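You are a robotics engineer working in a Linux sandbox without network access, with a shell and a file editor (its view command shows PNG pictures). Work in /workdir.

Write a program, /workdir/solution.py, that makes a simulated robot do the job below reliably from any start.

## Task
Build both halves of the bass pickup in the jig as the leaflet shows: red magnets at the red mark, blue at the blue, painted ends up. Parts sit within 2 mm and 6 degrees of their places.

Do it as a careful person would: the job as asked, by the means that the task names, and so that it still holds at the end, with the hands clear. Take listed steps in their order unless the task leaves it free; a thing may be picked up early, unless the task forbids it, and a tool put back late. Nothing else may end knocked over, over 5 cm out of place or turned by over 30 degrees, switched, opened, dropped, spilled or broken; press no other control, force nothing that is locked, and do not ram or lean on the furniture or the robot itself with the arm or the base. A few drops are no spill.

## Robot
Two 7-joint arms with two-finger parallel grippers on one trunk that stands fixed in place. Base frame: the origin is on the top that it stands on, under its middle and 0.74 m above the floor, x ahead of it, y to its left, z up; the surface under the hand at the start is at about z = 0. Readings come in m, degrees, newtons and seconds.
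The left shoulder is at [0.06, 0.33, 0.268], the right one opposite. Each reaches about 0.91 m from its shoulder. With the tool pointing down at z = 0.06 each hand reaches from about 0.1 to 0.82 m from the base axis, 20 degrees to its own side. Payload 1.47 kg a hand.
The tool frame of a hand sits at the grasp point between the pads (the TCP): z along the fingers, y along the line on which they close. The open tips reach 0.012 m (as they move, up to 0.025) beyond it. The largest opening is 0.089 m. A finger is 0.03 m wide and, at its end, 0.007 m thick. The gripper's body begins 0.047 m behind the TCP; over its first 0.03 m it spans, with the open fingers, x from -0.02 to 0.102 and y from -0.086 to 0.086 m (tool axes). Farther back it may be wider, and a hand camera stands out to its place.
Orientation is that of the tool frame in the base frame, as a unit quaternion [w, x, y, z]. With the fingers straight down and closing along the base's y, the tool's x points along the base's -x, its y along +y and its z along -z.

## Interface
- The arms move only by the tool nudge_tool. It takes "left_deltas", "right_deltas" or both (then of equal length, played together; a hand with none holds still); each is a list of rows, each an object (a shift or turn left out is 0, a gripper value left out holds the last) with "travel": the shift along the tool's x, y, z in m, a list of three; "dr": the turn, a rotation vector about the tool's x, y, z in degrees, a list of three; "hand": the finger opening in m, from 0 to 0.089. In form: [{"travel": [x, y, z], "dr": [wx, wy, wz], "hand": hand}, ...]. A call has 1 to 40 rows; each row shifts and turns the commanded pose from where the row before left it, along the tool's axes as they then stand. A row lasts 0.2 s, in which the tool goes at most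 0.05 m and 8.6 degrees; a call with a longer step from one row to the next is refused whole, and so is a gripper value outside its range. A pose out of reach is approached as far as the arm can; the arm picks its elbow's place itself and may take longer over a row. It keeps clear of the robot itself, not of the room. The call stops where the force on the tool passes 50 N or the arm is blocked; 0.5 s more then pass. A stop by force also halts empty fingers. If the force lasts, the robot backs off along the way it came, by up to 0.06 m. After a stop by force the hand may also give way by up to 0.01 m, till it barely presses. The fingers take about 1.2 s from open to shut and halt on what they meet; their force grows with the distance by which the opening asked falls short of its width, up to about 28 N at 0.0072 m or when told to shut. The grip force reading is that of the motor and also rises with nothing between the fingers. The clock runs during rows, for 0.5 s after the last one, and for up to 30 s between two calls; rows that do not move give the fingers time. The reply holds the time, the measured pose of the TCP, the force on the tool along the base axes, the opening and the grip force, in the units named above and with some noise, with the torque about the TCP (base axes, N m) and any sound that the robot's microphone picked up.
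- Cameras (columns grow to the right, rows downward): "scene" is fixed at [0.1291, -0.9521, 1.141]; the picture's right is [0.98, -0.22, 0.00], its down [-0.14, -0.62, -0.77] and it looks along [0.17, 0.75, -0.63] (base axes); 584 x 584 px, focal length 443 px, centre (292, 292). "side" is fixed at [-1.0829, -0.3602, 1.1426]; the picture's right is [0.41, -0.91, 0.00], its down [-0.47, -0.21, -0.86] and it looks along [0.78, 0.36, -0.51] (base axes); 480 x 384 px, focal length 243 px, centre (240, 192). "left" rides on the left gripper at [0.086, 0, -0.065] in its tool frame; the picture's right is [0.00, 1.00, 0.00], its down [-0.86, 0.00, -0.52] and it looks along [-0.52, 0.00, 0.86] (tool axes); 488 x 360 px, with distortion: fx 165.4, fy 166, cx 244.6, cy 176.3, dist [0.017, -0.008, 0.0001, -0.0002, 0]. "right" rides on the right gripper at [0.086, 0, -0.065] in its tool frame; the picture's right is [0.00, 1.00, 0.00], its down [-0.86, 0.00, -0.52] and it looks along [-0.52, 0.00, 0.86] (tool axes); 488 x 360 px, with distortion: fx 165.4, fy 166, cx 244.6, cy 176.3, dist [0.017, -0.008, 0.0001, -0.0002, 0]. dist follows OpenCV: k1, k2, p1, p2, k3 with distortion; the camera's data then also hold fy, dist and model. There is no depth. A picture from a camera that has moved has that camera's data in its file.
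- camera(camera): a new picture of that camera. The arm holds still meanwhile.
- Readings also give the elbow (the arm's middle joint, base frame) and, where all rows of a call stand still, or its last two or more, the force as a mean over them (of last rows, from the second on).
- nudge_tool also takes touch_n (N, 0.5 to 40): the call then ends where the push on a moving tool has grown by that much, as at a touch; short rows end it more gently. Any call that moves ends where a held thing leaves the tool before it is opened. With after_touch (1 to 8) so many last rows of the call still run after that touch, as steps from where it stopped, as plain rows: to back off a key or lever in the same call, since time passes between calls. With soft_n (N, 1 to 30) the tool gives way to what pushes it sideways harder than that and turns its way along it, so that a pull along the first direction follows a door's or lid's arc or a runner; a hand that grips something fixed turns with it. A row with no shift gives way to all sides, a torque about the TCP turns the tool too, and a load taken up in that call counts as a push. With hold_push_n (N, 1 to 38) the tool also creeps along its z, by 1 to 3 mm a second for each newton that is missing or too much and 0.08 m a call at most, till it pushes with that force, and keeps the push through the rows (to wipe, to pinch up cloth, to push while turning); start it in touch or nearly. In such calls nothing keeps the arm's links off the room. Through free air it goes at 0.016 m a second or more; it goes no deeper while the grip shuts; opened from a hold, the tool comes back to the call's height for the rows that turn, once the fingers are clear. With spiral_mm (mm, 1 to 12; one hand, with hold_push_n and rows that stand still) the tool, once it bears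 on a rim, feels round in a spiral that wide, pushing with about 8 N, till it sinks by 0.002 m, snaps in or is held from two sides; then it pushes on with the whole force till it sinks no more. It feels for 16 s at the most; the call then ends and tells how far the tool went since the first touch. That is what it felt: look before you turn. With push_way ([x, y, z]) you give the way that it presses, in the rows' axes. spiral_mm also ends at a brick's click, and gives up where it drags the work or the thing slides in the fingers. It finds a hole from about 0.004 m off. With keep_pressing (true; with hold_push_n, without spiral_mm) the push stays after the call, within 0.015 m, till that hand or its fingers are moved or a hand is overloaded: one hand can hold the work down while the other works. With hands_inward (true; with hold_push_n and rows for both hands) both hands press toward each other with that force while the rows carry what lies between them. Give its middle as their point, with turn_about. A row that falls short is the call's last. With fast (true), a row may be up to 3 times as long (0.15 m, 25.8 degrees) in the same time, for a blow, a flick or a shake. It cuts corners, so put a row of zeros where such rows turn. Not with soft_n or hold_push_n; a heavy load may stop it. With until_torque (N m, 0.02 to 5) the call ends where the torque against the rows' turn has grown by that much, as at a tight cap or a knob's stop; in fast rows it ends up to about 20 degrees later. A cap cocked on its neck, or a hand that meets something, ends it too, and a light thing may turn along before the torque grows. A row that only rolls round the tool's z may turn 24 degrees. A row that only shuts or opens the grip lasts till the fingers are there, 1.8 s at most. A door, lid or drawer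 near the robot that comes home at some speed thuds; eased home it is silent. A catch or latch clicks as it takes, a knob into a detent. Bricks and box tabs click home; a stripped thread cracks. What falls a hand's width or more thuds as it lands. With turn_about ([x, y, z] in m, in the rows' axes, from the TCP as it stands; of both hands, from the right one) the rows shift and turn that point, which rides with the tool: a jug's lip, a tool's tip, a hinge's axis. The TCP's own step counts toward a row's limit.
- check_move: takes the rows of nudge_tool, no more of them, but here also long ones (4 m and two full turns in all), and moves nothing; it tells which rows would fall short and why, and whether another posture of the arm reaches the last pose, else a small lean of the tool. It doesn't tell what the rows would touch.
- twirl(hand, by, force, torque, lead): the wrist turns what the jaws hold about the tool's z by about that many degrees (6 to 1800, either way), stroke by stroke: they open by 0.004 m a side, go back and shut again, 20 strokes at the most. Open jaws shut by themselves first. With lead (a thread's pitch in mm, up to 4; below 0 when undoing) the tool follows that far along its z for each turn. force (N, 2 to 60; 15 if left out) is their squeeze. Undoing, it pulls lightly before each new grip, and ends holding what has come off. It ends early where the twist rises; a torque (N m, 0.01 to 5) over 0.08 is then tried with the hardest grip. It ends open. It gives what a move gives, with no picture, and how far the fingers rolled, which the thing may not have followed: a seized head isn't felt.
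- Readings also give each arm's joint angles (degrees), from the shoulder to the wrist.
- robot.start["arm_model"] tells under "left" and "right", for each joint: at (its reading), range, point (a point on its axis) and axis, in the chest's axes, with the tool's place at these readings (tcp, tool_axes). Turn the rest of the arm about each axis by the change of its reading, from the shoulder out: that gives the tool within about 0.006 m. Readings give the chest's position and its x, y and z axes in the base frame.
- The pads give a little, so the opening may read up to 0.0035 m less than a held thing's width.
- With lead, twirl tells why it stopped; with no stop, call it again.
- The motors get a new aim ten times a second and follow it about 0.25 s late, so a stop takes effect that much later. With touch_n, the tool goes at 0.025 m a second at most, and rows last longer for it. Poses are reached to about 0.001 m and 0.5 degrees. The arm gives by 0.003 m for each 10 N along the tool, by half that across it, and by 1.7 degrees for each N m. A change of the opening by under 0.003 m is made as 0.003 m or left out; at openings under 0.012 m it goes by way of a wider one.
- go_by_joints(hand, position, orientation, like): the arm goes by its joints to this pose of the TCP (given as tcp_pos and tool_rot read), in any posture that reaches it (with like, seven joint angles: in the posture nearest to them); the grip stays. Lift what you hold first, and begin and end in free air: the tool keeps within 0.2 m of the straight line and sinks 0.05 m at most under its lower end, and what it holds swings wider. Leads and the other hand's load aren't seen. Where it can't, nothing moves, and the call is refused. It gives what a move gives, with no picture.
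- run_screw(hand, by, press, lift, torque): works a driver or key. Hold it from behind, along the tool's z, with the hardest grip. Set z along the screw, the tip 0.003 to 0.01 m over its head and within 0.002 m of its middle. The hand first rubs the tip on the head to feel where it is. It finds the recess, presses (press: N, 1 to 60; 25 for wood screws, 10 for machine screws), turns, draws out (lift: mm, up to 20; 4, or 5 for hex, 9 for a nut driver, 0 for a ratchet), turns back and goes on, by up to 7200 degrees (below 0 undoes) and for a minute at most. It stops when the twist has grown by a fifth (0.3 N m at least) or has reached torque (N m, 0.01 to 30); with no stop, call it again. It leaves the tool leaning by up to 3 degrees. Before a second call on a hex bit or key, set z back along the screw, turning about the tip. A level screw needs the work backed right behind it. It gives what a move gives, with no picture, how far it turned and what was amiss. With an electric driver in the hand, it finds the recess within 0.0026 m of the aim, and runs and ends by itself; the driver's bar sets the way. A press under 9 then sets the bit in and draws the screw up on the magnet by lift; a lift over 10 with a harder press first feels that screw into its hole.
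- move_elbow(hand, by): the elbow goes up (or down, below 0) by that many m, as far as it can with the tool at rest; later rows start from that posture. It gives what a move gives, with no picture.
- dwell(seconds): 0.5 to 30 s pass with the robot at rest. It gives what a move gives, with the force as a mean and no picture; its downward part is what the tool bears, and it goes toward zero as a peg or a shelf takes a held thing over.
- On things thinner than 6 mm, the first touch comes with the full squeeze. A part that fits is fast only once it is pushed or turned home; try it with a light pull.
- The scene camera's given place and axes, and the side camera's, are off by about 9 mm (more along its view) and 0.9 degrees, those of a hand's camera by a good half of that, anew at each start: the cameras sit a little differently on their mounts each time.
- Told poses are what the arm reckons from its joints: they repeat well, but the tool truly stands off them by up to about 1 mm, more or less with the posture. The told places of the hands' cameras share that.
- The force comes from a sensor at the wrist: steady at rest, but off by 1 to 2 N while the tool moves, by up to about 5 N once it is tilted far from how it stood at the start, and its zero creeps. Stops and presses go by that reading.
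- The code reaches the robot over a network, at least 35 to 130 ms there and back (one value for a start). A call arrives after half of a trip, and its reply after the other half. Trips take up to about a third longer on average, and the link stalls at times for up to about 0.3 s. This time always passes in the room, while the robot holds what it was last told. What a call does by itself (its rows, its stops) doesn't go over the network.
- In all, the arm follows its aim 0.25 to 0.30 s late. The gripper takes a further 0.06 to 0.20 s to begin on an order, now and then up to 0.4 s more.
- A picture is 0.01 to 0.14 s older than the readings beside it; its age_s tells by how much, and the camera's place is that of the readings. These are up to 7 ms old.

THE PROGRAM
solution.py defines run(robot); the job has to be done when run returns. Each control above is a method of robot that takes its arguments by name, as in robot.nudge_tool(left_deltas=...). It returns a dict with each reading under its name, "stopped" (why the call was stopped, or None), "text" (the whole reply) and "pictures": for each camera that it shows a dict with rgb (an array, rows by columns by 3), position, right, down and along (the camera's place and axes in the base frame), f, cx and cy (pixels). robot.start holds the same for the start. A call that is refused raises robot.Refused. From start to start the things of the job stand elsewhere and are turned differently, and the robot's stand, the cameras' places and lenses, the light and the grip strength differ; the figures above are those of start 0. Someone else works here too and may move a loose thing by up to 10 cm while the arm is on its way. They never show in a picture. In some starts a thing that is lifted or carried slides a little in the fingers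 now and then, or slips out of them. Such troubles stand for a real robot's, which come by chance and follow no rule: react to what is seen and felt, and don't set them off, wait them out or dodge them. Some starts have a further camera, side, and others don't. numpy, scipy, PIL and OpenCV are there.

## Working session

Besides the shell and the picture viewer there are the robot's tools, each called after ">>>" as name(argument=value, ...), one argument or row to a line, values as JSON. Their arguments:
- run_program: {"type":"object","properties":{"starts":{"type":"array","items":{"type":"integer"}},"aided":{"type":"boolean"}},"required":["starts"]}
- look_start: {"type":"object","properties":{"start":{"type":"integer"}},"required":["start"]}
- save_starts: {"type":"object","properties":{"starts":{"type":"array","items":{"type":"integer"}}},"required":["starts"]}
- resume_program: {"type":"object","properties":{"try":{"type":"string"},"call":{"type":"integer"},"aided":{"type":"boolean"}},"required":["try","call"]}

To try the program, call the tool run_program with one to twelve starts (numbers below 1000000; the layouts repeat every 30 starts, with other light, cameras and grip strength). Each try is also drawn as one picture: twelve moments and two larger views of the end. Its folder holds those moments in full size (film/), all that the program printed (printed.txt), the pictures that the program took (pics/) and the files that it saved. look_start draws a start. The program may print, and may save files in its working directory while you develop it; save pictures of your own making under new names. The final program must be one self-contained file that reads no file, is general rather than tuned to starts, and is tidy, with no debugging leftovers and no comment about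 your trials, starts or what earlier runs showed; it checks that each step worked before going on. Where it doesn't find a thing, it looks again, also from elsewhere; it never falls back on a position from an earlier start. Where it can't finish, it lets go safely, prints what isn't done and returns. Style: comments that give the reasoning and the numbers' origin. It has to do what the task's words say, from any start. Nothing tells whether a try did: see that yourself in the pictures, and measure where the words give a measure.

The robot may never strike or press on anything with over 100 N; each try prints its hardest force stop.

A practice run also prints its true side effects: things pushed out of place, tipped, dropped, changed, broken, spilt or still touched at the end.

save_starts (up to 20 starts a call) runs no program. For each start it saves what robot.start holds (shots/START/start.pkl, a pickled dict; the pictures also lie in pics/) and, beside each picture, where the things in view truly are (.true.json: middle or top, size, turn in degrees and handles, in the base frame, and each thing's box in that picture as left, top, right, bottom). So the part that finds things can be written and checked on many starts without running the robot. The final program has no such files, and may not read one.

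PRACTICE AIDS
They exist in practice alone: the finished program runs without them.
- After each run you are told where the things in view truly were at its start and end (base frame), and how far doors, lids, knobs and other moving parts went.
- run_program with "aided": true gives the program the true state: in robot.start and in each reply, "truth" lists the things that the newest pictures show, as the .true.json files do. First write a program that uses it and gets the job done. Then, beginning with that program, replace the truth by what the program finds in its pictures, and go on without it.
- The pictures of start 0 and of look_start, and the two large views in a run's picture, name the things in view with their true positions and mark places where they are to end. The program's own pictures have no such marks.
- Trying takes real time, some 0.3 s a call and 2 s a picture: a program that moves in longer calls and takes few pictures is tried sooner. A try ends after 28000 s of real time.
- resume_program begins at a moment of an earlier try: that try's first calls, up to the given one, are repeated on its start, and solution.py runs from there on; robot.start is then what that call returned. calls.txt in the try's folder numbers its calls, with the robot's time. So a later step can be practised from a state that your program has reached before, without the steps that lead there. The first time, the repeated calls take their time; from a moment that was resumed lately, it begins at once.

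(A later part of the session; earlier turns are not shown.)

```bash
cd /workdir; ls; wc -l src/*; cat src/a_head.py src/b_arm.py
```

```text
base.py
ex1.py
ex2.py
ex3.py
ex4.py
ex5.py
ex6.py
fit1.py
fit2.pkl
fit2.py
kin_test.py
lib0.py
pics
runs
shots
solution.py
src
start0
t1.py
t2.py
t3.py
v
vt.py
   88 src/a_head.py
  221 src/b_arm.py
  227 src/c_view.py
  277 src/d_find.py
   14 src/dev.py
   48 src/dev2.py
  875 total
import itertools

import cv2
import numpy as np
from scipy import ndimage
from scipy.optimize import least_squares
from scipy.spatial.transform import Rotation

MM = 0.001
UP = np.array([0.0, 0.0, 1.0])


class Setback(Exception):
    """A step did not work; whoever catches this looks again and tries anew."""


# --------------------------------------------------------------------------- geometry

def turn(vector):
    """Rotation matrix of a rotation vector (radians)."""
    return cv2.Rodrigues(np.asarray(vector, float))[0]


def turn_vector(matrix):
    return Rotation.from_matrix(matrix).as_rotvec()


def about_z(degrees):
    return turn([0, 0, np.radians(degrees)])


def about_y(degrees):
    return turn([0, np.radians(degrees), 0])


def pointing_down(yaw):
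    """Tool axes with the fingers down. At yaw 0 the hand's camera is on the robot's side."""
    return about_z(yaw) @ np.diag([-1.0, 1.0, -1.0])


def heading(vector):
    return np.degrees(np.arctan2(vector[1], vector[0]))


def wrap(degrees, period=360):
    return (degrees + period / 2) % period - period / 2


def unit(vector):
    return np.asarray(vector, float) / max(np.linalg.norm(vector), 1e-12)


class Pose:
    """A frame: `p` is its origin, the columns of `R` are its axes."""

    def __init__(self, p, R=np.eye(3)):
        self.p, self.R = np.array(p, float), np.array(R, float)

    def __call__(self, points):
        return np.asarray(points) @ self.R.T + self.p

    def __matmul__(self, other):
        return Pose(self(other.p), self.R @ other.R)

    def inv(self):
        return Pose(-self.R.T @ self.p, self.R.T)

    def shifted(self, by):
        return Pose(self.p + by, self.R)

    def raised(self, by):
        return self.shifted(UP * by)

    def at_height(self, z):
        return self.raised(z - self.p[2])

    def varied(self, change):
        """Shifted by change[:3] and turned by change[3:], along and about its own axes."""
        return self @ Pose(change[:3], turn(change[3:]))

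    @property
    def yaw(self):
        return heading(self.R[:, 0])

    @property
    def tilt(self):
        return np.degrees(np.arccos(np.clip(abs(self.R[2, 2]), 0, 1)))


# --------------------------------------------------------------------------- the arms

OPEN = 0.089
TRAVEL_Z = 0.11     # TCP height at which a held part clears the tallest work (38 mm) by 3 cm
NEAREST = 0.24      # closer to its own column than this, an arm folds up to its elbow's limit


def tip_reach(opening):
    """How far the finger tips stand beyond the TCP. The fingers swing on 55 mm links, which
    stand straight at an opening of 17 mm: 12 mm when wide open, 25 mm at the most."""
    return 0.0253 - 0.055 + np.sqrt(0.055 ** 2 - ((opening - 0.017) / 2) ** 2)


class Linkage:
    """Kinematics from the robot's own arm model; used to choose postures and ways round."""

    def __init__(self, model, chest):
        self.at, self.limits = np.array(model["at"]), np.array(model["range"])
        self.points = chest(model["point"])
        self.axes = np.array([unit(a) for a in model["axis"]]) @ chest.R.T
        self.tool = chest @ Pose(model["tcp"], np.transpose(model["tool_axes"]))

    def forward(self, joints):
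        """The tool's pose, the Jacobian and the joints' places."""
        link, points, axes = Pose([0, 0, 0]), [], []
        for point, axis, angle in zip(self.points, self.axes, np.radians(joints - self.at)):
            points.append(link(point))
            axes.append(link.R @ axis)
            R = turn(axis * angle)
            link = link @ Pose(point - R @ point, R)
        tool, points, axes = link @ self.tool, np.array(points), np.array(axes)
        return tool, np.vstack([np.cross(axes, tool.p - points).T, axes.T]), points

    def solve(self, pose, joints, free_roll=False):
        """Joint angles near `joints` that reach the pose, or None."""
        limits = self.limits.copy()
        if free_roll:
            limits[6] = -1000, 1000
        weight = np.array([1, 1, 1, 0.2, 0.2, 0.2])     # a radian counts as the hand's length
        for _ in range(60):
            tool, jacobian, _ = self.forward(joints)
            error = np.r_[pose.p - tool.p, turn_vector(pose.R @ tool.R.T)] * weight
            if np.linalg.norm(error) < 0.5 * MM:
                return joints
            jacobian = jacobian * weight[:, None]
            for _ in range(2):      # the second pass leaves out joints that are at a limit
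                step = np.degrees(jacobian.T @ np.linalg.solve(
                    jacobian @ jacobian.T + 1e-4 * np.eye(6), error))
                jacobian = jacobian * ~(((joints <= limits[:, 0]) & (step < 0))
                                        | ((joints >= limits[:, 1]) & (step > 0)))
            joints = np.clip(joints + step * min(1, 20 / max(abs(step).max(), 1e-9)), *limits.T)
        return None

    def slack(self, joints):
        """Degrees to the nearest joint limit."""
        return np.minimum(joints - self.limits[:, 0], self.limits[:, 1] - joints).min()

    def postures(self, poses, now):
        """Elbow-up postures at the first pose from which the others follow, best first."""
        rng, found = np.random.default_rng(0), []
        for seed in [now, *rng.uniform(*self.limits.T, (60, 7))]:
            chain = [self.solve(poses[0], seed)]
            for pose in poses[1:]:
                if chain[-1] is not None:
                    chain.append(self.solve(pose, chain[-1]))
            if chain[-1] is not None and min(self.forward(q)[2][3, 2] for q in chain) > 0.36:
                slack = min(self.slack(q) for q in chain)
                found.append((min(slack, 25) - 0.04 * abs(chain[0] - now).sum(), chain[0]))
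        distinct = []
        for _, joints in sorted(found, key=lambda entry: -entry[0]):
            if all(abs(joints - other).max() > 30 for other in distinct):
                distinct.append(joints)
        return distinct


def rows_through(start, poses, step, degrees):
    """Rows for nudge_tool that lead through the poses, none longer than step and degrees."""
    rows = []
    for pose in poses:
        shift, spin = pose.p - start.p, turn_vector(start.R.T @ pose.R)
        count = int(np.ceil(max(np.linalg.norm(shift) / step,
                                np.degrees(np.linalg.norm(spin)) / degrees, 1e-9)))
        for i in range(count):
            axes = start.R @ turn(spin * i / count)
            rows.append({"travel": (axes.T @ shift / count).tolist(),
                         "dr": np.degrees(spin / count).tolist()})
        start = pose
    return rows


class Arm:
    def __init__(self, robot, side):
        start = robot.start
        self.robot, self.side = robot, side
        chest = Pose(start["chest position"], np.transpose(start["chest axes"]))
        self.linkage = Linkage(start["arm_model"][side], chest)
        self.column = self.linkage.points[0, :2]
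        self.outward = np.sign(self.column[1])
        self.read(start)
        self.aim = self.pose        # rows count from the commanded pose, not the measured one
        self.eye = self.pose.inv()(start["pictures"][side]["position"])
        self.mount = np.zeros(6)    # how the camera sits off its told place, in its own axes

    def read(self, reply):
        def get(name):
            return np.array(reply[f"{self.side}_{name}"], float)
        self.pose = Pose(get("tcp_pos"), Rotation.from_quat(np.roll(get("tool_rot"), -1)).as_matrix())
        self.force, self.joints = get("contact_force"), get("joint angles")
        self.opening, self.squeeze = float(get("gripper_width")), float(get("finger_force"))
        self.reply = reply

    def send(self, rows, **options):
        self.read(self.robot.nudge_tool(**{f"{self.side}_deltas": rows}, **options))
        return self.reply

    def move(self, *poses, step=0.04, hand=None):
        """Straight lines through free air."""
        rows = rows_through(self.aim, poses, step, 8.4)
        if hand is not None:
            rows[0]["hand"] = hand
        for first in range(0, len(rows), 40):
            reply = self.send(rows[first:first + 40])
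            if reply["stopped"] or "out of reach" in reply["text"]:
                self.aim = self.pose
                raise Setback(f"the {self.side} arm was held up: {reply['stopped'] or 'out of reach'}")
        self.aim = poses[-1]

    def feel(self, pose, newtons, step=2 * MM):
        """Go straight toward the pose until something pushes back. True if it did."""
        start = self.aim
        step = max(step, np.linalg.norm(pose.p - start.p) / 39)
        reply = self.send(rows_through(start, [pose], step, 4), touch_n=newtons)
        if "out of reach" in reply["text"]:
            self.aim = self.pose
            raise Setback(f"the {self.side} arm fell short")
        self.aim = pose
        if reply["stopped"]:        # the commanded pose stays on the line, as far as the tool got
            way = unit(pose.p - start.p)
            self.aim = Pose(start.p + way * ((self.pose.p - start.p) @ way), pose.R)
        return bool(reply["stopped"])

    def grip(self, opening):
        self.send([{"hand": float(opening)}])

    def reaches(self, poses):
        rows = rows_through(self.aim, poses, 0.3, 60)
        return "every row is in reach" in self.robot.check_move(**{f"{self.side}_deltas": rows})["text"]

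    def ways_to(self, goal):
        """The ways over the work to a pose, for either sense of turning the wrist."""
        start = self.aim
        near = np.linalg.norm(goal.p[:2] - start.p[:2]) < 0.03
        spin = wrap(heading(goal.R[:, 1]) - heading(start.R[:, 1]))
        ways = []
        for twist in (spin, spin - np.copysign(360, spin)):
            if near and abs(twist) < 20:
                ways.append([goal])
                continue
            a, b = (pose.at_height(max(pose.p[2], TRAVEL_Z)) for pose in (start, goal))
            lean = turn_vector(a.R.T @ about_z(-twist) @ b.R)
            count = int(np.ceil(max(np.linalg.norm(b.p - a.p) / 0.078, abs(twist) / 33, 1)))
            way = [a] if a.p[2] > start.p[2] else []
            for t in np.arange(1, count + 1) / count:
                p = a.p + (b.p - a.p) * t
                if t < 1:
                    if abs(twist) > 40 and abs(p[1]) < 0.45:
                        # The camera swings 0.1 m out; the leaflet's face is 0.47 m ahead.
                        p[0] = min(p[0], 0.34)
                    radial = p[:2] - self.column
                    p[:2] = self.column + unit(radial) * max(np.linalg.norm(radial), NEAREST)
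                way.append(Pose(p, about_z(twist * t) @ a.R @ turn(lean * t)))
            ways.append(way + ([goal] if b.p[2] > goal.p[2] else []))
        return ways

    def roll_after(self, way):
        """The last joint's angle at the end of a way, as far as the model foresees it."""
        joints = self.joints
        for pose in way:
            joints = self.linkage.solve(pose, joints, free_roll=True)
            if joints is None:
                return None
        return joints[6]

    def plain_way(self, goal, then=()):
        """A way to the goal from which the poses `then` are in reach too, or None."""
        ways = [(self.roll_after([*way, *then]), way) for way in self.ways_to(goal)]
        ways = [(abs(roll), way) for roll, way in ways if roll is not None and abs(roll) < 215]
        for _, way in sorted(ways, key=lambda entry: entry[0]):
            if self.reaches([*way, *then]):
                return way
        return None

    def go(self, goal, then=(), hand=None):
        """Travel to a pose, changing the arm's posture on the way if that is needed."""
        way = self.plain_way(goal, then) or self.repose(goal, then)
        self.move(*way, hand=hand)

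    def repose(self, goal, then):
        """Change posture high up, at a safe distance from the column and from the leaflet."""
        radial = goal.p[:2] - self.column
        spot = self.column + unit(radial) * np.clip(np.linalg.norm(radial), 0.2, 0.55)
        high = Pose([min(spot[0], 0.27), spot[1], 0.22], goal.R)
        postures = self.linkage.postures([high, goal, *then], self.joints)
        if postures:
            self.move(self.aim.at_height(max(self.aim.p[2], 0.2)))
            if self.aim.p[0] > 0.3:
                self.move(self.aim.shifted([0.3 - self.aim.p[0], 0, 0]))
        for joints in postures[:3]:
            try:
                self.read(self.robot.go_by_joints(
                    hand=self.side, position=high.p.tolist(), like=joints.tolist(),
                    orientation=np.roll(Rotation.from_matrix(high.R).as_quat(), 1).tolist()))
            except self.robot.Refused:
                continue
            self.aim = self.pose if self.reply["stopped"] else high
            way = self.plain_way(goal, then)
            if way:
                return way
        raise Setback(f"the {self.side} arm cannot reach {goal.p.round(3)}")
```

```bash
cd /workdir; cat src/c_view.py
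```

```text
# --------------------------------------------------------------------------- pictures

class View:
    """One picture of a hand's camera, with the geometry that goes with it."""

    def __init__(self, picture, arm):
        self.arm, self.tool, self.opening = arm, arm.pose, arm.opening
        self.rgb = picture["rgb"].astype(np.float32)
        self.focal = np.array([picture["f"], picture.get("fy", picture["f"])])
        self.centre = np.array([picture["cx"], picture["cy"]])
        self.dist = np.array(picture.get("dist", np.zeros(5)))
        u, _, vt = np.linalg.svd(np.transpose([picture[k] for k in ("right", "down", "along")]))
        # The picture's own position is rounded to 1 mm; the tool's reading is ten times finer.
        self.told = Pose(self.tool(arm.eye), u @ vt)

    def camera(self, mount=None):
        return self.told.varied(self.arm.mount if mount is None else mount)

    def project(self, points, mount=None):
        camera = self.camera(mount)
        local = (np.asarray(points) - camera.p) @ camera.R
        flat = np.clip(local[..., :2] / np.maximum(local[..., 2:], 1e-4), -2.2, 2.2)
        x, y = flat[..., 0], flat[..., 1]
        k1, k2, p1, p2, k3 = self.dist
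        r2 = np.minimum(x * x + y * y, 4.0)
        radial = 1 + r2 * (k1 + r2 * (k2 + r2 * k3))
        bent = np.stack([x * radial + 2 * p1 * x * y + p2 * (r2 + 2 * x * x),
                         y * radial + 2 * p2 * x * y + p1 * (r2 + 2 * y * y)], -1)
        return bent * self.focal + self.centre

    def rays(self, pixels):
        matrix = np.diag([*self.focal, 1.0])
        matrix[:2, 2] = self.centre
        flat = cv2.undistortPoints(np.reshape(pixels, (-1, 1, 2)).astype(float), matrix, self.dist)
        return np.c_[flat[:, 0], np.ones(len(flat))] @ self.camera().R.T

    def on_level(self, pixels, z):
        """Where the pixels' rays meet the level z."""
        origin, rays = self.camera().p, self.rays(pixels)
        return origin + rays * ((z - origin[2]) / np.minimum(rays[:, 2:], -1e-6))

    def sample(self, pixels, image=None):
        image = self.rgb if image is None else image
        grid = np.asarray(pixels, np.float32).reshape(-1, pixels.shape[-2], 2)
        values = cv2.remap(image, grid, None, cv2.INTER_CUBIC, borderMode=cv2.BORDER_REPLICATE)
        return values.reshape(pixels.shape[:-1] + image.shape[2:])

    def sees(self, points):
        """Which points lie in the picture and are not hidden by the hand itself."""
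        pixels = self.project(points)
        height, width = self.rgb.shape[:2]
        seen = (pixels.min(-1) > 4) & (pixels[..., 0] < width - 5) & (pixels[..., 1] < height - 45)
        to_tool = self.tool.inv()
        eye = to_tool(self.camera().p)
        way = to_tool(points) - eye
        way[abs(way) < 1e-9] = 1e-9
        half, tip = self.opening / 2, tip_reach(self.opening)
        for side in (1, -1):    # each finger is a box, and so is the knuckle behind it
            for outer, end in ((half + 0.011, tip + 0.5 * MM), (half + 0.045, tip - 0.036)):
                a = (np.array([-0.0158, side * (half + 0.3 * MM), -0.06]) - eye) / way
                b = (np.array([0.0158, side * outer, end]) - eye) / way
                enter, leave = np.minimum(a, b).max(-1), np.maximum(a, b).min(-1)
                seen &= (enter > leave) | (enter > 1)
        return seen


# --------------------------------------------------------------------------- fitting outlines

# Colour keys: the weights for red, green and blue under which a shape is brighter than
# what lies around it. ANY takes an edge between any two colours.
ANY = np.zeros(3)
DARK = -np.ones(3) / np.sqrt(3)
PAINT = {"red": unit([1.0, -1.45, 0.45]), "blue": unit([0.35, -1.35, 1.0])}


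def edges(points, tangents, inside, key):
    """Samples of an outline, one to a row: place, direction, a point inside, colour key."""
    points = np.asarray(points, float)
    return np.hstack([np.broadcast_to(part, points.shape) for part in (points, tangents, inside, key)])


def oblong(length, width, key, middle=(0, 0, 0), corner=3 * MM):
    """The straight sides of a level rectangle, sampled every 2.5 mm."""
    sides = []
    for along, across, span, reach in ((0, 1, length, width), (1, 0, width, length)):
        steps = np.linspace(corner - span / 2, span / 2 - corner, int(span / 0.0025) - 1)
        for sign in (1, -1):
            points = np.outer(steps, np.eye(3)[along]) + np.eye(3)[across] * sign * reach / 2
            sides.append(edges(points + middle, np.eye(3)[along], middle, key))
    return np.vstack(sides)


def arc(middle, radius, key, start=0.0, span=2 * np.pi, count=16, inside=None):
    angle = start + span * (np.arange(count) + 0.5) / count
    cos, sin = np.cos(angle), np.sin(angle)
    return edges(np.c_[cos, sin, 0 * cos] * radius + middle, np.c_[-sin, cos, 0 * cos],
                 middle if inside is None else inside, key)


def find_edges(view, pose, outline, reach):
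    """For each visible sample: its place, the edge pixel found within `reach` px across the
    outline, the direction across, and whether there was an edge at all."""
    outline = outline[view.sees(pose(outline[:, :3]))]
    points, keys = outline[:, :3], outline[:, 9:]
    if not len(points):
        return points, np.zeros((0, 2)), np.zeros((0, 2)), np.zeros(0, bool)
    pixels = view.project(pose(points))
    along = view.project(pose(points + outline[:, 3:6] * 1e-4)) - pixels
    along /= np.maximum(np.linalg.norm(along, axis=1, keepdims=True), 1e-9)
    across = along[:, ::-1] * [1, -1]
    across *= np.sign(((pixels - view.project(pose(outline[:, 6:9]))) * across).sum(1))[:, None]
    steps = np.arange(-reach - 1, reach + 1.01, 0.25)
    lines = pixels[:, None] + across[:, None] * steps[:, None]
    profile = sum(view.sample(lines + k * along[:, None]) for k in (-0.7, 0, 0.7)) / 3
    slope = ndimage.gaussian_filter1d(profile, 2.0, axis=1, order=1) * 4
    strength = np.where(keys.any(1)[:, None], -(slope * keys[:, None]).sum(2),
                        np.linalg.norm(slope, axis=2))
    peaks = (strength == ndimage.maximum_filter1d(strength, 3, axis=1)) & (abs(steps) <= reach)
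    best = np.clip((strength * peaks * np.exp(-(steps / reach) ** 2)).argmax(1), 1, len(steps) - 2)
    rows = np.arange(len(points))
    a, b, c = (strength[rows, best + k] for k in (-1, 0, 1))
    offset = steps[best] + 0.125 * np.clip((a - c) / np.minimum(a - 2 * b + c, -1e-9), -1, 1)
    found = peaks[rows, best] & (b > 2.5)       # grain alone gives up to 2 levels a pixel
    return points, pixels + across * offset[:, None], across, found


def leeway(x=0.0, y=0.0, z=0.0, roll=0.0, pitch=0.0, yaw=0.0):
    """How far a pose may be off along and about its own axes, in mm and degrees."""
    return np.maximum(np.r_[np.array([x, y, z]) * MM, np.radians([roll, pitch, yaw])], 1e-7)


MOUNT_LEEWAY = leeway(6, 6, 6, 0.6, 0.6, 0.6)   # the makers' figures for a hand's camera


def fit(views, shape, guess, loose, reaches=(4, 2.5, 1.5, 1.5), calibrate=False):
    """The pose at which a shape's outline lies best on the edges in the views.

    `shape(eye)` gives the outline as seen from a point in its own frame. With `calibrate`
    the camera's mount is solved for, too. The pose gets a `match`: the share of the visible
    outline that lies within 0.8 px of an edge, and `seen`: the share that is visible."""
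    arm = views[0].arm
    scale = np.r_[loose, MOUNT_LEEWAY] if calibrate else loose
    state = np.r_[np.zeros(6), arm.mount / MOUNT_LEEWAY] if calibrate else np.zeros(6)

    def misfit(state, pairs):
        pose = guess.varied(state[:6] * loose)
        mount = state[6:] * MOUNT_LEEWAY if calibrate else None
        return np.concatenate([((view.project(pose(points), mount) - pixels) * across).sum(1)
                               for view, (points, pixels, across, _) in zip(views, pairs)])

    for reach in reaches:
        pose = guess.varied(state[:6] * loose)
        outlines = [shape(pose.inv()(view.camera().p)) for view in views]
        pairs = [find_edges(view, pose, outline, reach) for view, outline in zip(views, outlines)]
        found = np.concatenate([pair[3] for pair in pairs])
        error = misfit(state, pairs)
        slopes = np.transpose([(misfit(state + step * 1e-6 / scale, pairs) - error) * size / 1e-6
                               for step, size in zip(np.eye(len(state)), scale)])
        change = np.zeros(len(state))
        for tolerance in np.geomspace(reach, max(0.35, reach / 5), 5):
            # Stray edges weigh little. Neighbouring samples share their errors, so each
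            # counts as good to 0.6 px only, though it scatters by 0.2.
            weight = found / (1 + ((error + slopes @ change) / tolerance) ** 2) / 0.6 ** 2
            change = -np.linalg.solve(slopes.T @ (slopes * weight[:, None]) + np.eye(len(state)),
                                      slopes.T @ (error * weight) + state)
        state = state + change
        if calibrate:
            arm.mount = state[6:] * MOUNT_LEEWAY
    pose = guess.varied(state[:6] * loose)
    pose.match = np.sum(found & (abs(misfit(state, pairs)) < 0.8)) / max(len(found), 1)
    pose.seen = len(found) / sum(map(len, outlines))
    return pose


# --------------------------------------------------------------------------- the things
# Sizes in m, measured by triangulation. A thing's frame has its origin in the middle of its
# top face (for a magnet: of its painted end), z up and x along its length.

COLOURS = ("red", "blue")
SIZE = {"plate": (0.056, 0.026, 0.002), "coil": (0.056, 0.026, 0.016), "cover": (0.061, 0.031, 0.014),
        "jig": (0.190, 0.130, 0.018), "stand": (0.140, 0.096, 0.018), "board": (0.180, 0.190, 0.008),
        "red": (0.008, 0.008, 0.020), "blue": (0.008, 0.008, 0.020)}
JIG_TOP = SIZE["jig"][2]
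NEST = {"red": np.array([-0.040, 0.022, 0]), "blue": np.array([0.040, -0.022, 0])}
MARK = {"red": np.array([-0.040, 0.051, 0]), "blue": np.array([0.040, -0.051, 0])}
MARK_SIZE = (0.062, 0.014)
HOLES = np.outer([-0.018, -0.006, 0.006, 0.018], [1, 0, 0])
STAND_HOLES = np.array([[x, y, 0] for x in (-0.048, -0.016, 0.016, 0.048) for y in (-0.026, 0.026)])
MAGNET_RADIUS, MAGNET_LENGTH = 0.004, 0.020
BAND = (0.001, 0.0045)      # the paint's full width lies this far below the chamfered end
CAP = -UP * np.mean(BAND)

OUTLINE = {
    "jig": np.vstack([oblong(*MARK_SIZE, PAINT[c], MARK[c] + 0.3 * MM * UP, 1.5 * MM) for c in COLOURS]),
    "plate": oblong(0.0555, 0.0256, ANY),       # its edges are rounded off a little
    "coil": np.vstack([oblong(*SIZE["coil"][:2], ANY), *(arc(h, 0.0041, DARK) for h in HOLES)]),
    "cover": np.vstack([oblong(*SIZE["cover"][:2], ANY), *(arc(h, 0.0044, DARK) for h in HOLES)]),
    "stand": oblong(*SIZE["stand"][:2], ANY),
    "board": oblong(*SIZE["board"][:2], ANY),
}


def flat_shape(kind):
    return lambda eye: OUTLINE[kind]


def magnet_shape(colour, body=False):
    """The outline of a magnet's painted end and, with `body`, of its bare steel too."""
    def shape(eye):
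        facing = np.arctan2(eye[1], eye[0])
        near, far = facing - np.pi / 2, facing + np.pi / 2
        key = PAINT[colour]
        parts = [arc(-UP * BAND[0], MAGNET_RADIUS, key, far if eye[2] > 0 else near, np.pi, 10, CAP),
                 arc(-UP * BAND[1], MAGNET_RADIUS, key, near, np.pi, 10, CAP)]
        for side in (near, far):
            rim = np.array([np.cos(side), np.sin(side), 0]) * MAGNET_RADIUS
            parts.append(edges(rim - np.outer(np.linspace(*BAND, 3), UP), UP, CAP, key))
            if body:
                parts.append(edges(rim - np.outer(np.linspace(0.35, 0.9, 8), UP * MAGNET_LENGTH), UP, CAP, ANY))
        if body:
            parts.append(arc(-UP * (MAGNET_LENGTH - BAND[0]), MAGNET_RADIUS, ANY,
                             far if eye[2] < -MAGNET_LENGTH else near, np.pi, 6, CAP))
        return np.vstack(parts)
    return shape
```

```bash
cd /workdir; cat src/d_find.py
```

```text
# --------------------------------------------------------------------------- finding things

class Thing:
    def __init__(self, kind, pose):
        self.kind, self.pose = kind, pose
        self.failed = []        # tool poses with which it could not be taken


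def paintedness(rgb, colour):
    """About 0.5 on the paint and below 0.1 on wood, copper, brass and anything grey."""
    r, g, b = np.moveaxis(rgb, -1, 0)
    if colour == "red":
        return (r - g - 1.5 * np.maximum(g - b, 0)) / (r + 15)
    return (b - np.maximum(r, g) / 2 - r / 2) / (b + 15)


def label_pixels(view):
    """The middles of the jig's red and blue labels in a picture, or None."""
    found = {}
    for colour in COLOURS:
        mask = ndimage.binary_closing(paintedness(view.rgb, colour) > 0.2, iterations=2)
        blobs, found[colour] = ndimage.label(mask)[0], []
        for index in np.flatnonzero(np.bincount(blobs.ravel()) > 60)[1:]:
            points = view.on_level(np.argwhere(blobs == index)[:, ::-1], JIG_TOP)[:, :2] / MM
            middle, sides, _ = cv2.minAreaRect(points.astype(np.float32))
            # Before the camera is calibrated, sizes may be off by a fifth.
            if np.allclose(sorted(sides, reverse=True), np.divide(MARK_SIZE, MM), rtol=0.2, atol=2):
                found[colour].append(np.r_[np.multiply(middle, MM), JIG_TOP])
    apart = np.linalg.norm(MARK["red"] - MARK["blue"])
    for pair in itertools.product(*found.values()):
        if abs(np.linalg.norm(pair[0] - pair[1]) / apart - 1) < 0.2:
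            return view.project(np.array(pair))
    return None


def jig_in(view):
    """The jig's rough pose from one picture, or None."""
    pixels = label_pixels(view)
    if pixels is None:
        return None
    red, blue = view.on_level(pixels, JIG_TOP)
    return Pose((red + blue) / 2, about_z(heading(blue - red) - heading(MARK["blue"])))


def calibrate_on(views, jig):
    """Solve for the jig's pose and the camera's mount from pictures at several turns of
    the hand: first by the labels' middles, then by their edges."""
    sightings = [(view, label_pixels(view)) for view in views]
    loose = leeway(20, 20, 0, 0, 0, 5)

    def misfit(state):
        marks = jig.varied(state[:6] * loose)(list(MARK.values()))
        return np.concatenate([state, *((view.project(marks, state[6:] * MOUNT_LEEWAY) - pixels).ravel()
                                        for view, pixels in sightings if pixels is not None)])

    state = least_squares(misfit, np.zeros(12), loss="soft_l1", f_scale=2).x
    views[0].arm.mount = state[6:] * MOUNT_LEEWAY
    return fit(views, flat_shape("jig"), jig.varied(state[:6] * loose), loose,
               (6, 4, 3, 2, 1.5, 1.5), calibrate=True)


def nearest_views(views, point, count=3):
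    """The views that see a point from closest by."""
    views = [view for view in views if view.sees(np.array([point]))[0]]
    return sorted(views, key=lambda view: np.linalg.norm(view.told.p - point))[:count]


def colour_at(views, points):
    """The median colour at some points, in the first of the views that sees half of them."""
    for view in views:
        seen = view.sees(points)
        if seen.mean() >= 0.5:
            return np.median(view.sample(view.project(points[seen])), axis=0)
    return np.zeros(3)


class EdgeMap:
    """The edges in all views, laid on one level of the bench and sorted by direction.
    What really lies at that level adds up from view to view; the rest is smeared out."""

    CELL, SECTORS = 2 * MM, 8

    def __init__(self, views, z):
        eyes = np.array([view.told.p[:2] for view in views])
        self.z, self.corner = z, eyes.min(0) - 0.3
        x, y = (np.arange(a, b, self.CELL) for a, b in zip(self.corner, eyes.max(0) + 0.3))
        grid = np.stack(np.meshgrid(x, y, [z], indexing="ij"), -1)[:, :, 0]
        total, weights = 0, 1e-3
        for view in views:
            picture = view.sample(view.project(grid))
            dx, dy = (cv2.Sobel(picture, -1, *order) / 8 for order in ((0, 1), (1, 0)))
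            slopes = np.array([np.linalg.norm(dx * np.cos(a) + dy * np.sin(a), axis=2)
                               for a in np.arange(self.SECTORS) * np.pi / self.SECTORS])
            slopes = np.maximum(slopes - np.roll(slopes, self.SECTORS // 2, axis=0), 0)
            slopes = ndimage.maximum_filter(slopes, (1, 2, 2))
            way = view.told.p - grid
            weight = ndimage.binary_erosion(view.sees(grid), iterations=2) * (
                way[..., 2] / np.linalg.norm(way, axis=2)) ** 4      # steep views are the sharp ones
            total, weights = total + slopes / (slopes + 8) * weight, weights + weight
        self.strength = (total / np.maximum(weights, 0.1)).astype(np.float32)

    def oblongs(self, length, width, count):
        """The best poses for a rectangle of that size, each with a `score` from 0 to 1."""
        outline = oblong(length, width, ANY)
        side = np.round(np.array([heading(np.cross(t, UP) * np.sign(np.cross(t, UP) @ p))
                                  for p, t in zip(outline[:, :3], outline[:, 3:6])])) % 360
        pad = int(np.hypot(length, width) / 2 / self.CELL) + 1
        padded = np.pad(self.strength, ((0, 0), (pad, pad), (pad, pad)))
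        rows, columns = self.strength.shape[1:]
        best, best_yaw = np.zeros((2, rows, columns), np.float32)
        for yaw in np.arange(0, 180, np.degrees(1.2 / pad)):
            sides = []
            for facing in np.unique(side):
                points = outline[side == facing, :3]
                points = points[np.linspace(0, len(points) - 1, 8).astype(int)] @ about_z(yaw).T
                plane = padded[round((facing + yaw) / 180 * self.SECTORS) % self.SECTORS]
                sides.append(sum(plane[i:i + rows, j:j + columns] for i, j in
                                 np.round(points[:, :2] / self.CELL).astype(int) + pad) / 8)
            score = (sum(sides) / 4 + np.minimum.reduce(sides)) / 2    # all four sides have to show
            best_yaw[score > best] = yaw
            best = np.maximum(best, score)
        peaks = np.argwhere((best == ndimage.maximum_filter(best, 7)) & (best > 0.2))
        poses = []
        for i, j in sorted(peaks, key=lambda peak: -best[tuple(peak)])[:count]:
            poses.append(Pose([*(self.corner + (np.array([i, j]) - 0.5) * self.CELL), self.z], about_z(best_yaw[i, j])))
            poses[-1].score = best[i, j]
        return poses


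def bench_picture(view, z, cell=MM):
    """The steep part of a view as a map of the level z: its points, colours and what is seen."""
    steps = np.arange(-1, 1, cell / (view.told.p[2] - z)) * (view.told.p[2] - z) * 1.1
    grid = np.stack(np.meshgrid(view.told.p[0] + steps, view.told.p[1] + steps, [z]), -1)[:, :, 0]
    return grid, view.sample(view.project(grid)), view.sees(grid)


def spots(image, radius, threshold):
    """Indices of the round bright spots in an image: where it curves down in every direction."""
    xx, xy, yy = (ndimage.gaussian_filter(image, 0.6 * radius, order) * (0.6 * radius) ** 2
                  for order in ((2, 0), (1, 1), (0, 2)))
    roundness = -(xx + yy) / 2 - np.hypot((xx - yy) / 2, xy)
    return np.argwhere((roundness == ndimage.maximum_filter(roundness, 5)) & (roundness > threshold))


def hole_rows(view):
    """Rows of four evenly spaced dark holes: the pixels of each row's middle and of its ends."""
    grid, colours, seen = bench_picture(view, 0.02)
    holes = np.array([grid[i, j] for i, j in spots(-np.log(colours.mean(2).clip(0) + 10), 4, 0.04)
                      if seen[i, j]]).reshape(-1, 3)
    rows = []
    for a, b in itertools.combinations(holes, 2):
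        if 0.027 < np.linalg.norm(b - a) < 0.045:       # 36 mm, seen at a slant or at another level
            inner = [np.linalg.norm(holes - (a + (b - a) * t), axis=1).min() for t in (1 / 3, 2 / 3)]
            if max(inner) < 2 * MM:
                rows.append(view.project(np.array([(a + b) / 2, a, b])))
    return rows


def paint_spots(view, colour):
    """The pixels of lone spots of paint as large as a magnet's end."""
    grid, colours, seen = bench_picture(view, 0.02)
    paint = paintedness(colours.clip(0), colour)
    ring = np.round(arc(0 * UP, 9, ANY)[:, :2]).astype(int)
    found = []
    for i, j in spots(np.maximum(paint, -0.1), 4, 0.03):
        around = paint[tuple(np.clip(ring + [i, j], 0, len(paint) - 1).T)]
        if seen[i, j] and paint[i, j] > 0.12 and np.sort(around)[-2] < 0.5 * paint[i, j]:
            found.append(view.project(grid[i, j])[None])
    return found


def triangulate(views, sightings):
    """Points on the bench that two or more views agree on. `sightings` holds for each view a
    list of pixel arrays, whose first pixel counts. Yields each point and who saw it."""
    rays = [(view, pixels, view.camera().p, unit(view.rays(pixels[0])[0]))
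            for view, seen in zip(views, sightings) for pixels in seen]
    squashes = [np.eye(3) - np.outer(ray[3], ray[3]) for ray in rays]

    def meet(group):
        point = np.linalg.solve(sum(squashes[i] for i in group),
                                sum(squashes[i] @ rays[i][2] for i in group))
        return point, max(np.linalg.norm(squashes[i] @ (point - rays[i][2])) for i in group)

    groups = []
    for pair in itertools.combinations(range(len(rays)), 2):
        a, b = (rays[i] for i in pair)
        if a[0] is not b[0] and a[3] @ b[3] < 0.97:      # rays under 14 degrees apart tell no height
            point, miss = meet(pair)
            if miss < 1.5 * MM and -0.003 < point[2] < 0.048:
                group = [i for i, ray in enumerate(rays)
                         if np.linalg.norm(squashes[i] @ (point - ray[2])) < 3 * MM]
                groups.append((-len({rays[i][0] for i in group}), miss, group))
    taken = set()
    for _, _, group in sorted(groups):
        if taken.isdisjoint(group):
            taken.update(group)
            yield meet(group)[0], [rays[i][:2] for i in group]


def best_fit(views, shape, guesses, loose):
    return max((fit(views, shape, guess, loose) for guess in guesses), key=lambda pose: pose.match)


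def find_holed(views):
    """Coils and covers, which may lean on an edge by up to 30 degrees."""
    things = []
    for middle, seers in triangulate(views, [hole_rows(view) for view in views]):
        view, pixels = min(seers, key=lambda seer: np.linalg.norm(seer[0].told.p - middle))
        a, b = view.on_level(pixels[1:], middle[2])
        level, close = Pose(middle, about_z(heading(b - a))), nearest_views(views, middle)
        face = colour_at([view], level([[x, y, 0] for x in (-0.012, 0, 0.012) for y in (-0.007, 0.007)]))
        kind = "cover" if face.mean() > 0.8 * np.median(view.rgb) else "coil"
        leans = [(0, 0), (18, 0), (-18, 0), (0, 15), (0, -15)]
        pose = best_fit(close, flat_shape(kind), [level.varied(np.radians([0, 0, 0, *lean, 0])) for lean in leans],
                        leeway(2, 2, 2, 12, 12, 4))
        things.append(Thing(kind, pose)); things[-1].face = face
    return things


def find_plates(views):
    """Plates lie on their risers or, once dropped, on the bench, the board or the jig."""
    things = []
    rough = [pose for z in (0.003, 0.010, 0.019) for pose in EdgeMap(views, z).oblongs(*SIZE["plate"][:2], 12)]
    for guess in sorted(rough, key=lambda pose: -pose.score):
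        close = nearest_views(views, guess.p)
        face = guess([[x, y, 0] for x in (-0.02, -0.006, 0.006, 0.02) for y in (-0.006, 0, 0.006)])
        colours = [colour_at([view], face) for view in close]
        # Brass has under half as much blue as green; a highlight whitens it in one view only.
        if any(b < 0.45 * g and g > 0.65 * r for r, g, b in colours) and all(
                np.linalg.norm(guess.p - thing.pose.p) > 0.015 for thing in things):
            pose = fit(close, flat_shape("plate"), guess, leeway(3, 3, 4, 5, 5, 5))
            things.append(Thing("plate", pose)); things[-1].face = colours
    return things


def find_stand(views):
    """The magnets' stand: an oblong of its size that is browner and darker than the bench."""
    for guess in EdgeMap(views, SIZE["stand"][2]).oblongs(*SIZE["stand"][:2], 6):
        close = nearest_views(views, guess.p)
        r, g, b = colour_at(close, guess(STAND_HOLES * [1, 0.3, 1]))
        if r > 1.1 * g and g > b and g < 0.85 * colour_at(close, guess(OUTLINE["stand"][:, :3] * 1.25))[1]:
            pose = fit(close, flat_shape("stand"), guess, leeway(3, 3, 0, 0, 0, 3))
            if pose.match > 0.5:
                return pose
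    return None


def lying(cap, direction):
    """A magnet that lies with its paint at `cap`, pointing along a heading; its x points up."""
    axes = about_z(direction) @ about_y(90) @ about_z(180)
    return Pose(cap - axes @ CAP, axes)


def fit_lying(views, colour, cap):
    """The steel lies where a stripe beside the paint differs from both of its sides."""
    stripe = np.array([[[0, y, -d] for d in np.linspace(0.008, 0.018, 6)] for y in (0, 0.0062, -0.0062)])

    def contrast(pose):
        middle, left, right = np.concatenate([view.sample(view.project(pose(stripe))) for view in views], 1)
        return np.minimum(*(np.linalg.norm(middle - side, axis=1) for side in (left, right))).mean()

    guess = max((lying(cap, direction) for direction in range(0, 360, 6)), key=contrast)
    pose = fit(views, magnet_shape(colour, True), guess, leeway(0, 1.5, 1.5, 6), (2.5, 1.5, 1.5))
    pose.contrast = contrast(pose)
    return pose


def find_magnets(views, colour):
    things = []
    for cap, seers in triangulate(views, [paint_spots(view, colour) for view in views]):
        close = nearest_views([view for view, _ in seers], cap)
        if cap[2] < 0.014:
            pose = fit_lying(close, colour, cap)
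        else:
            pose = fit(close, magnet_shape(colour), Pose(cap - CAP), leeway(2, 2, 2), (2, 1.5, 1.5))
        things.append(Thing(colour, pose)); things[-1].face = (cap[2] * 1000).round(1), len(seers), getattr(pose, "contrast", 0)
    return things
```

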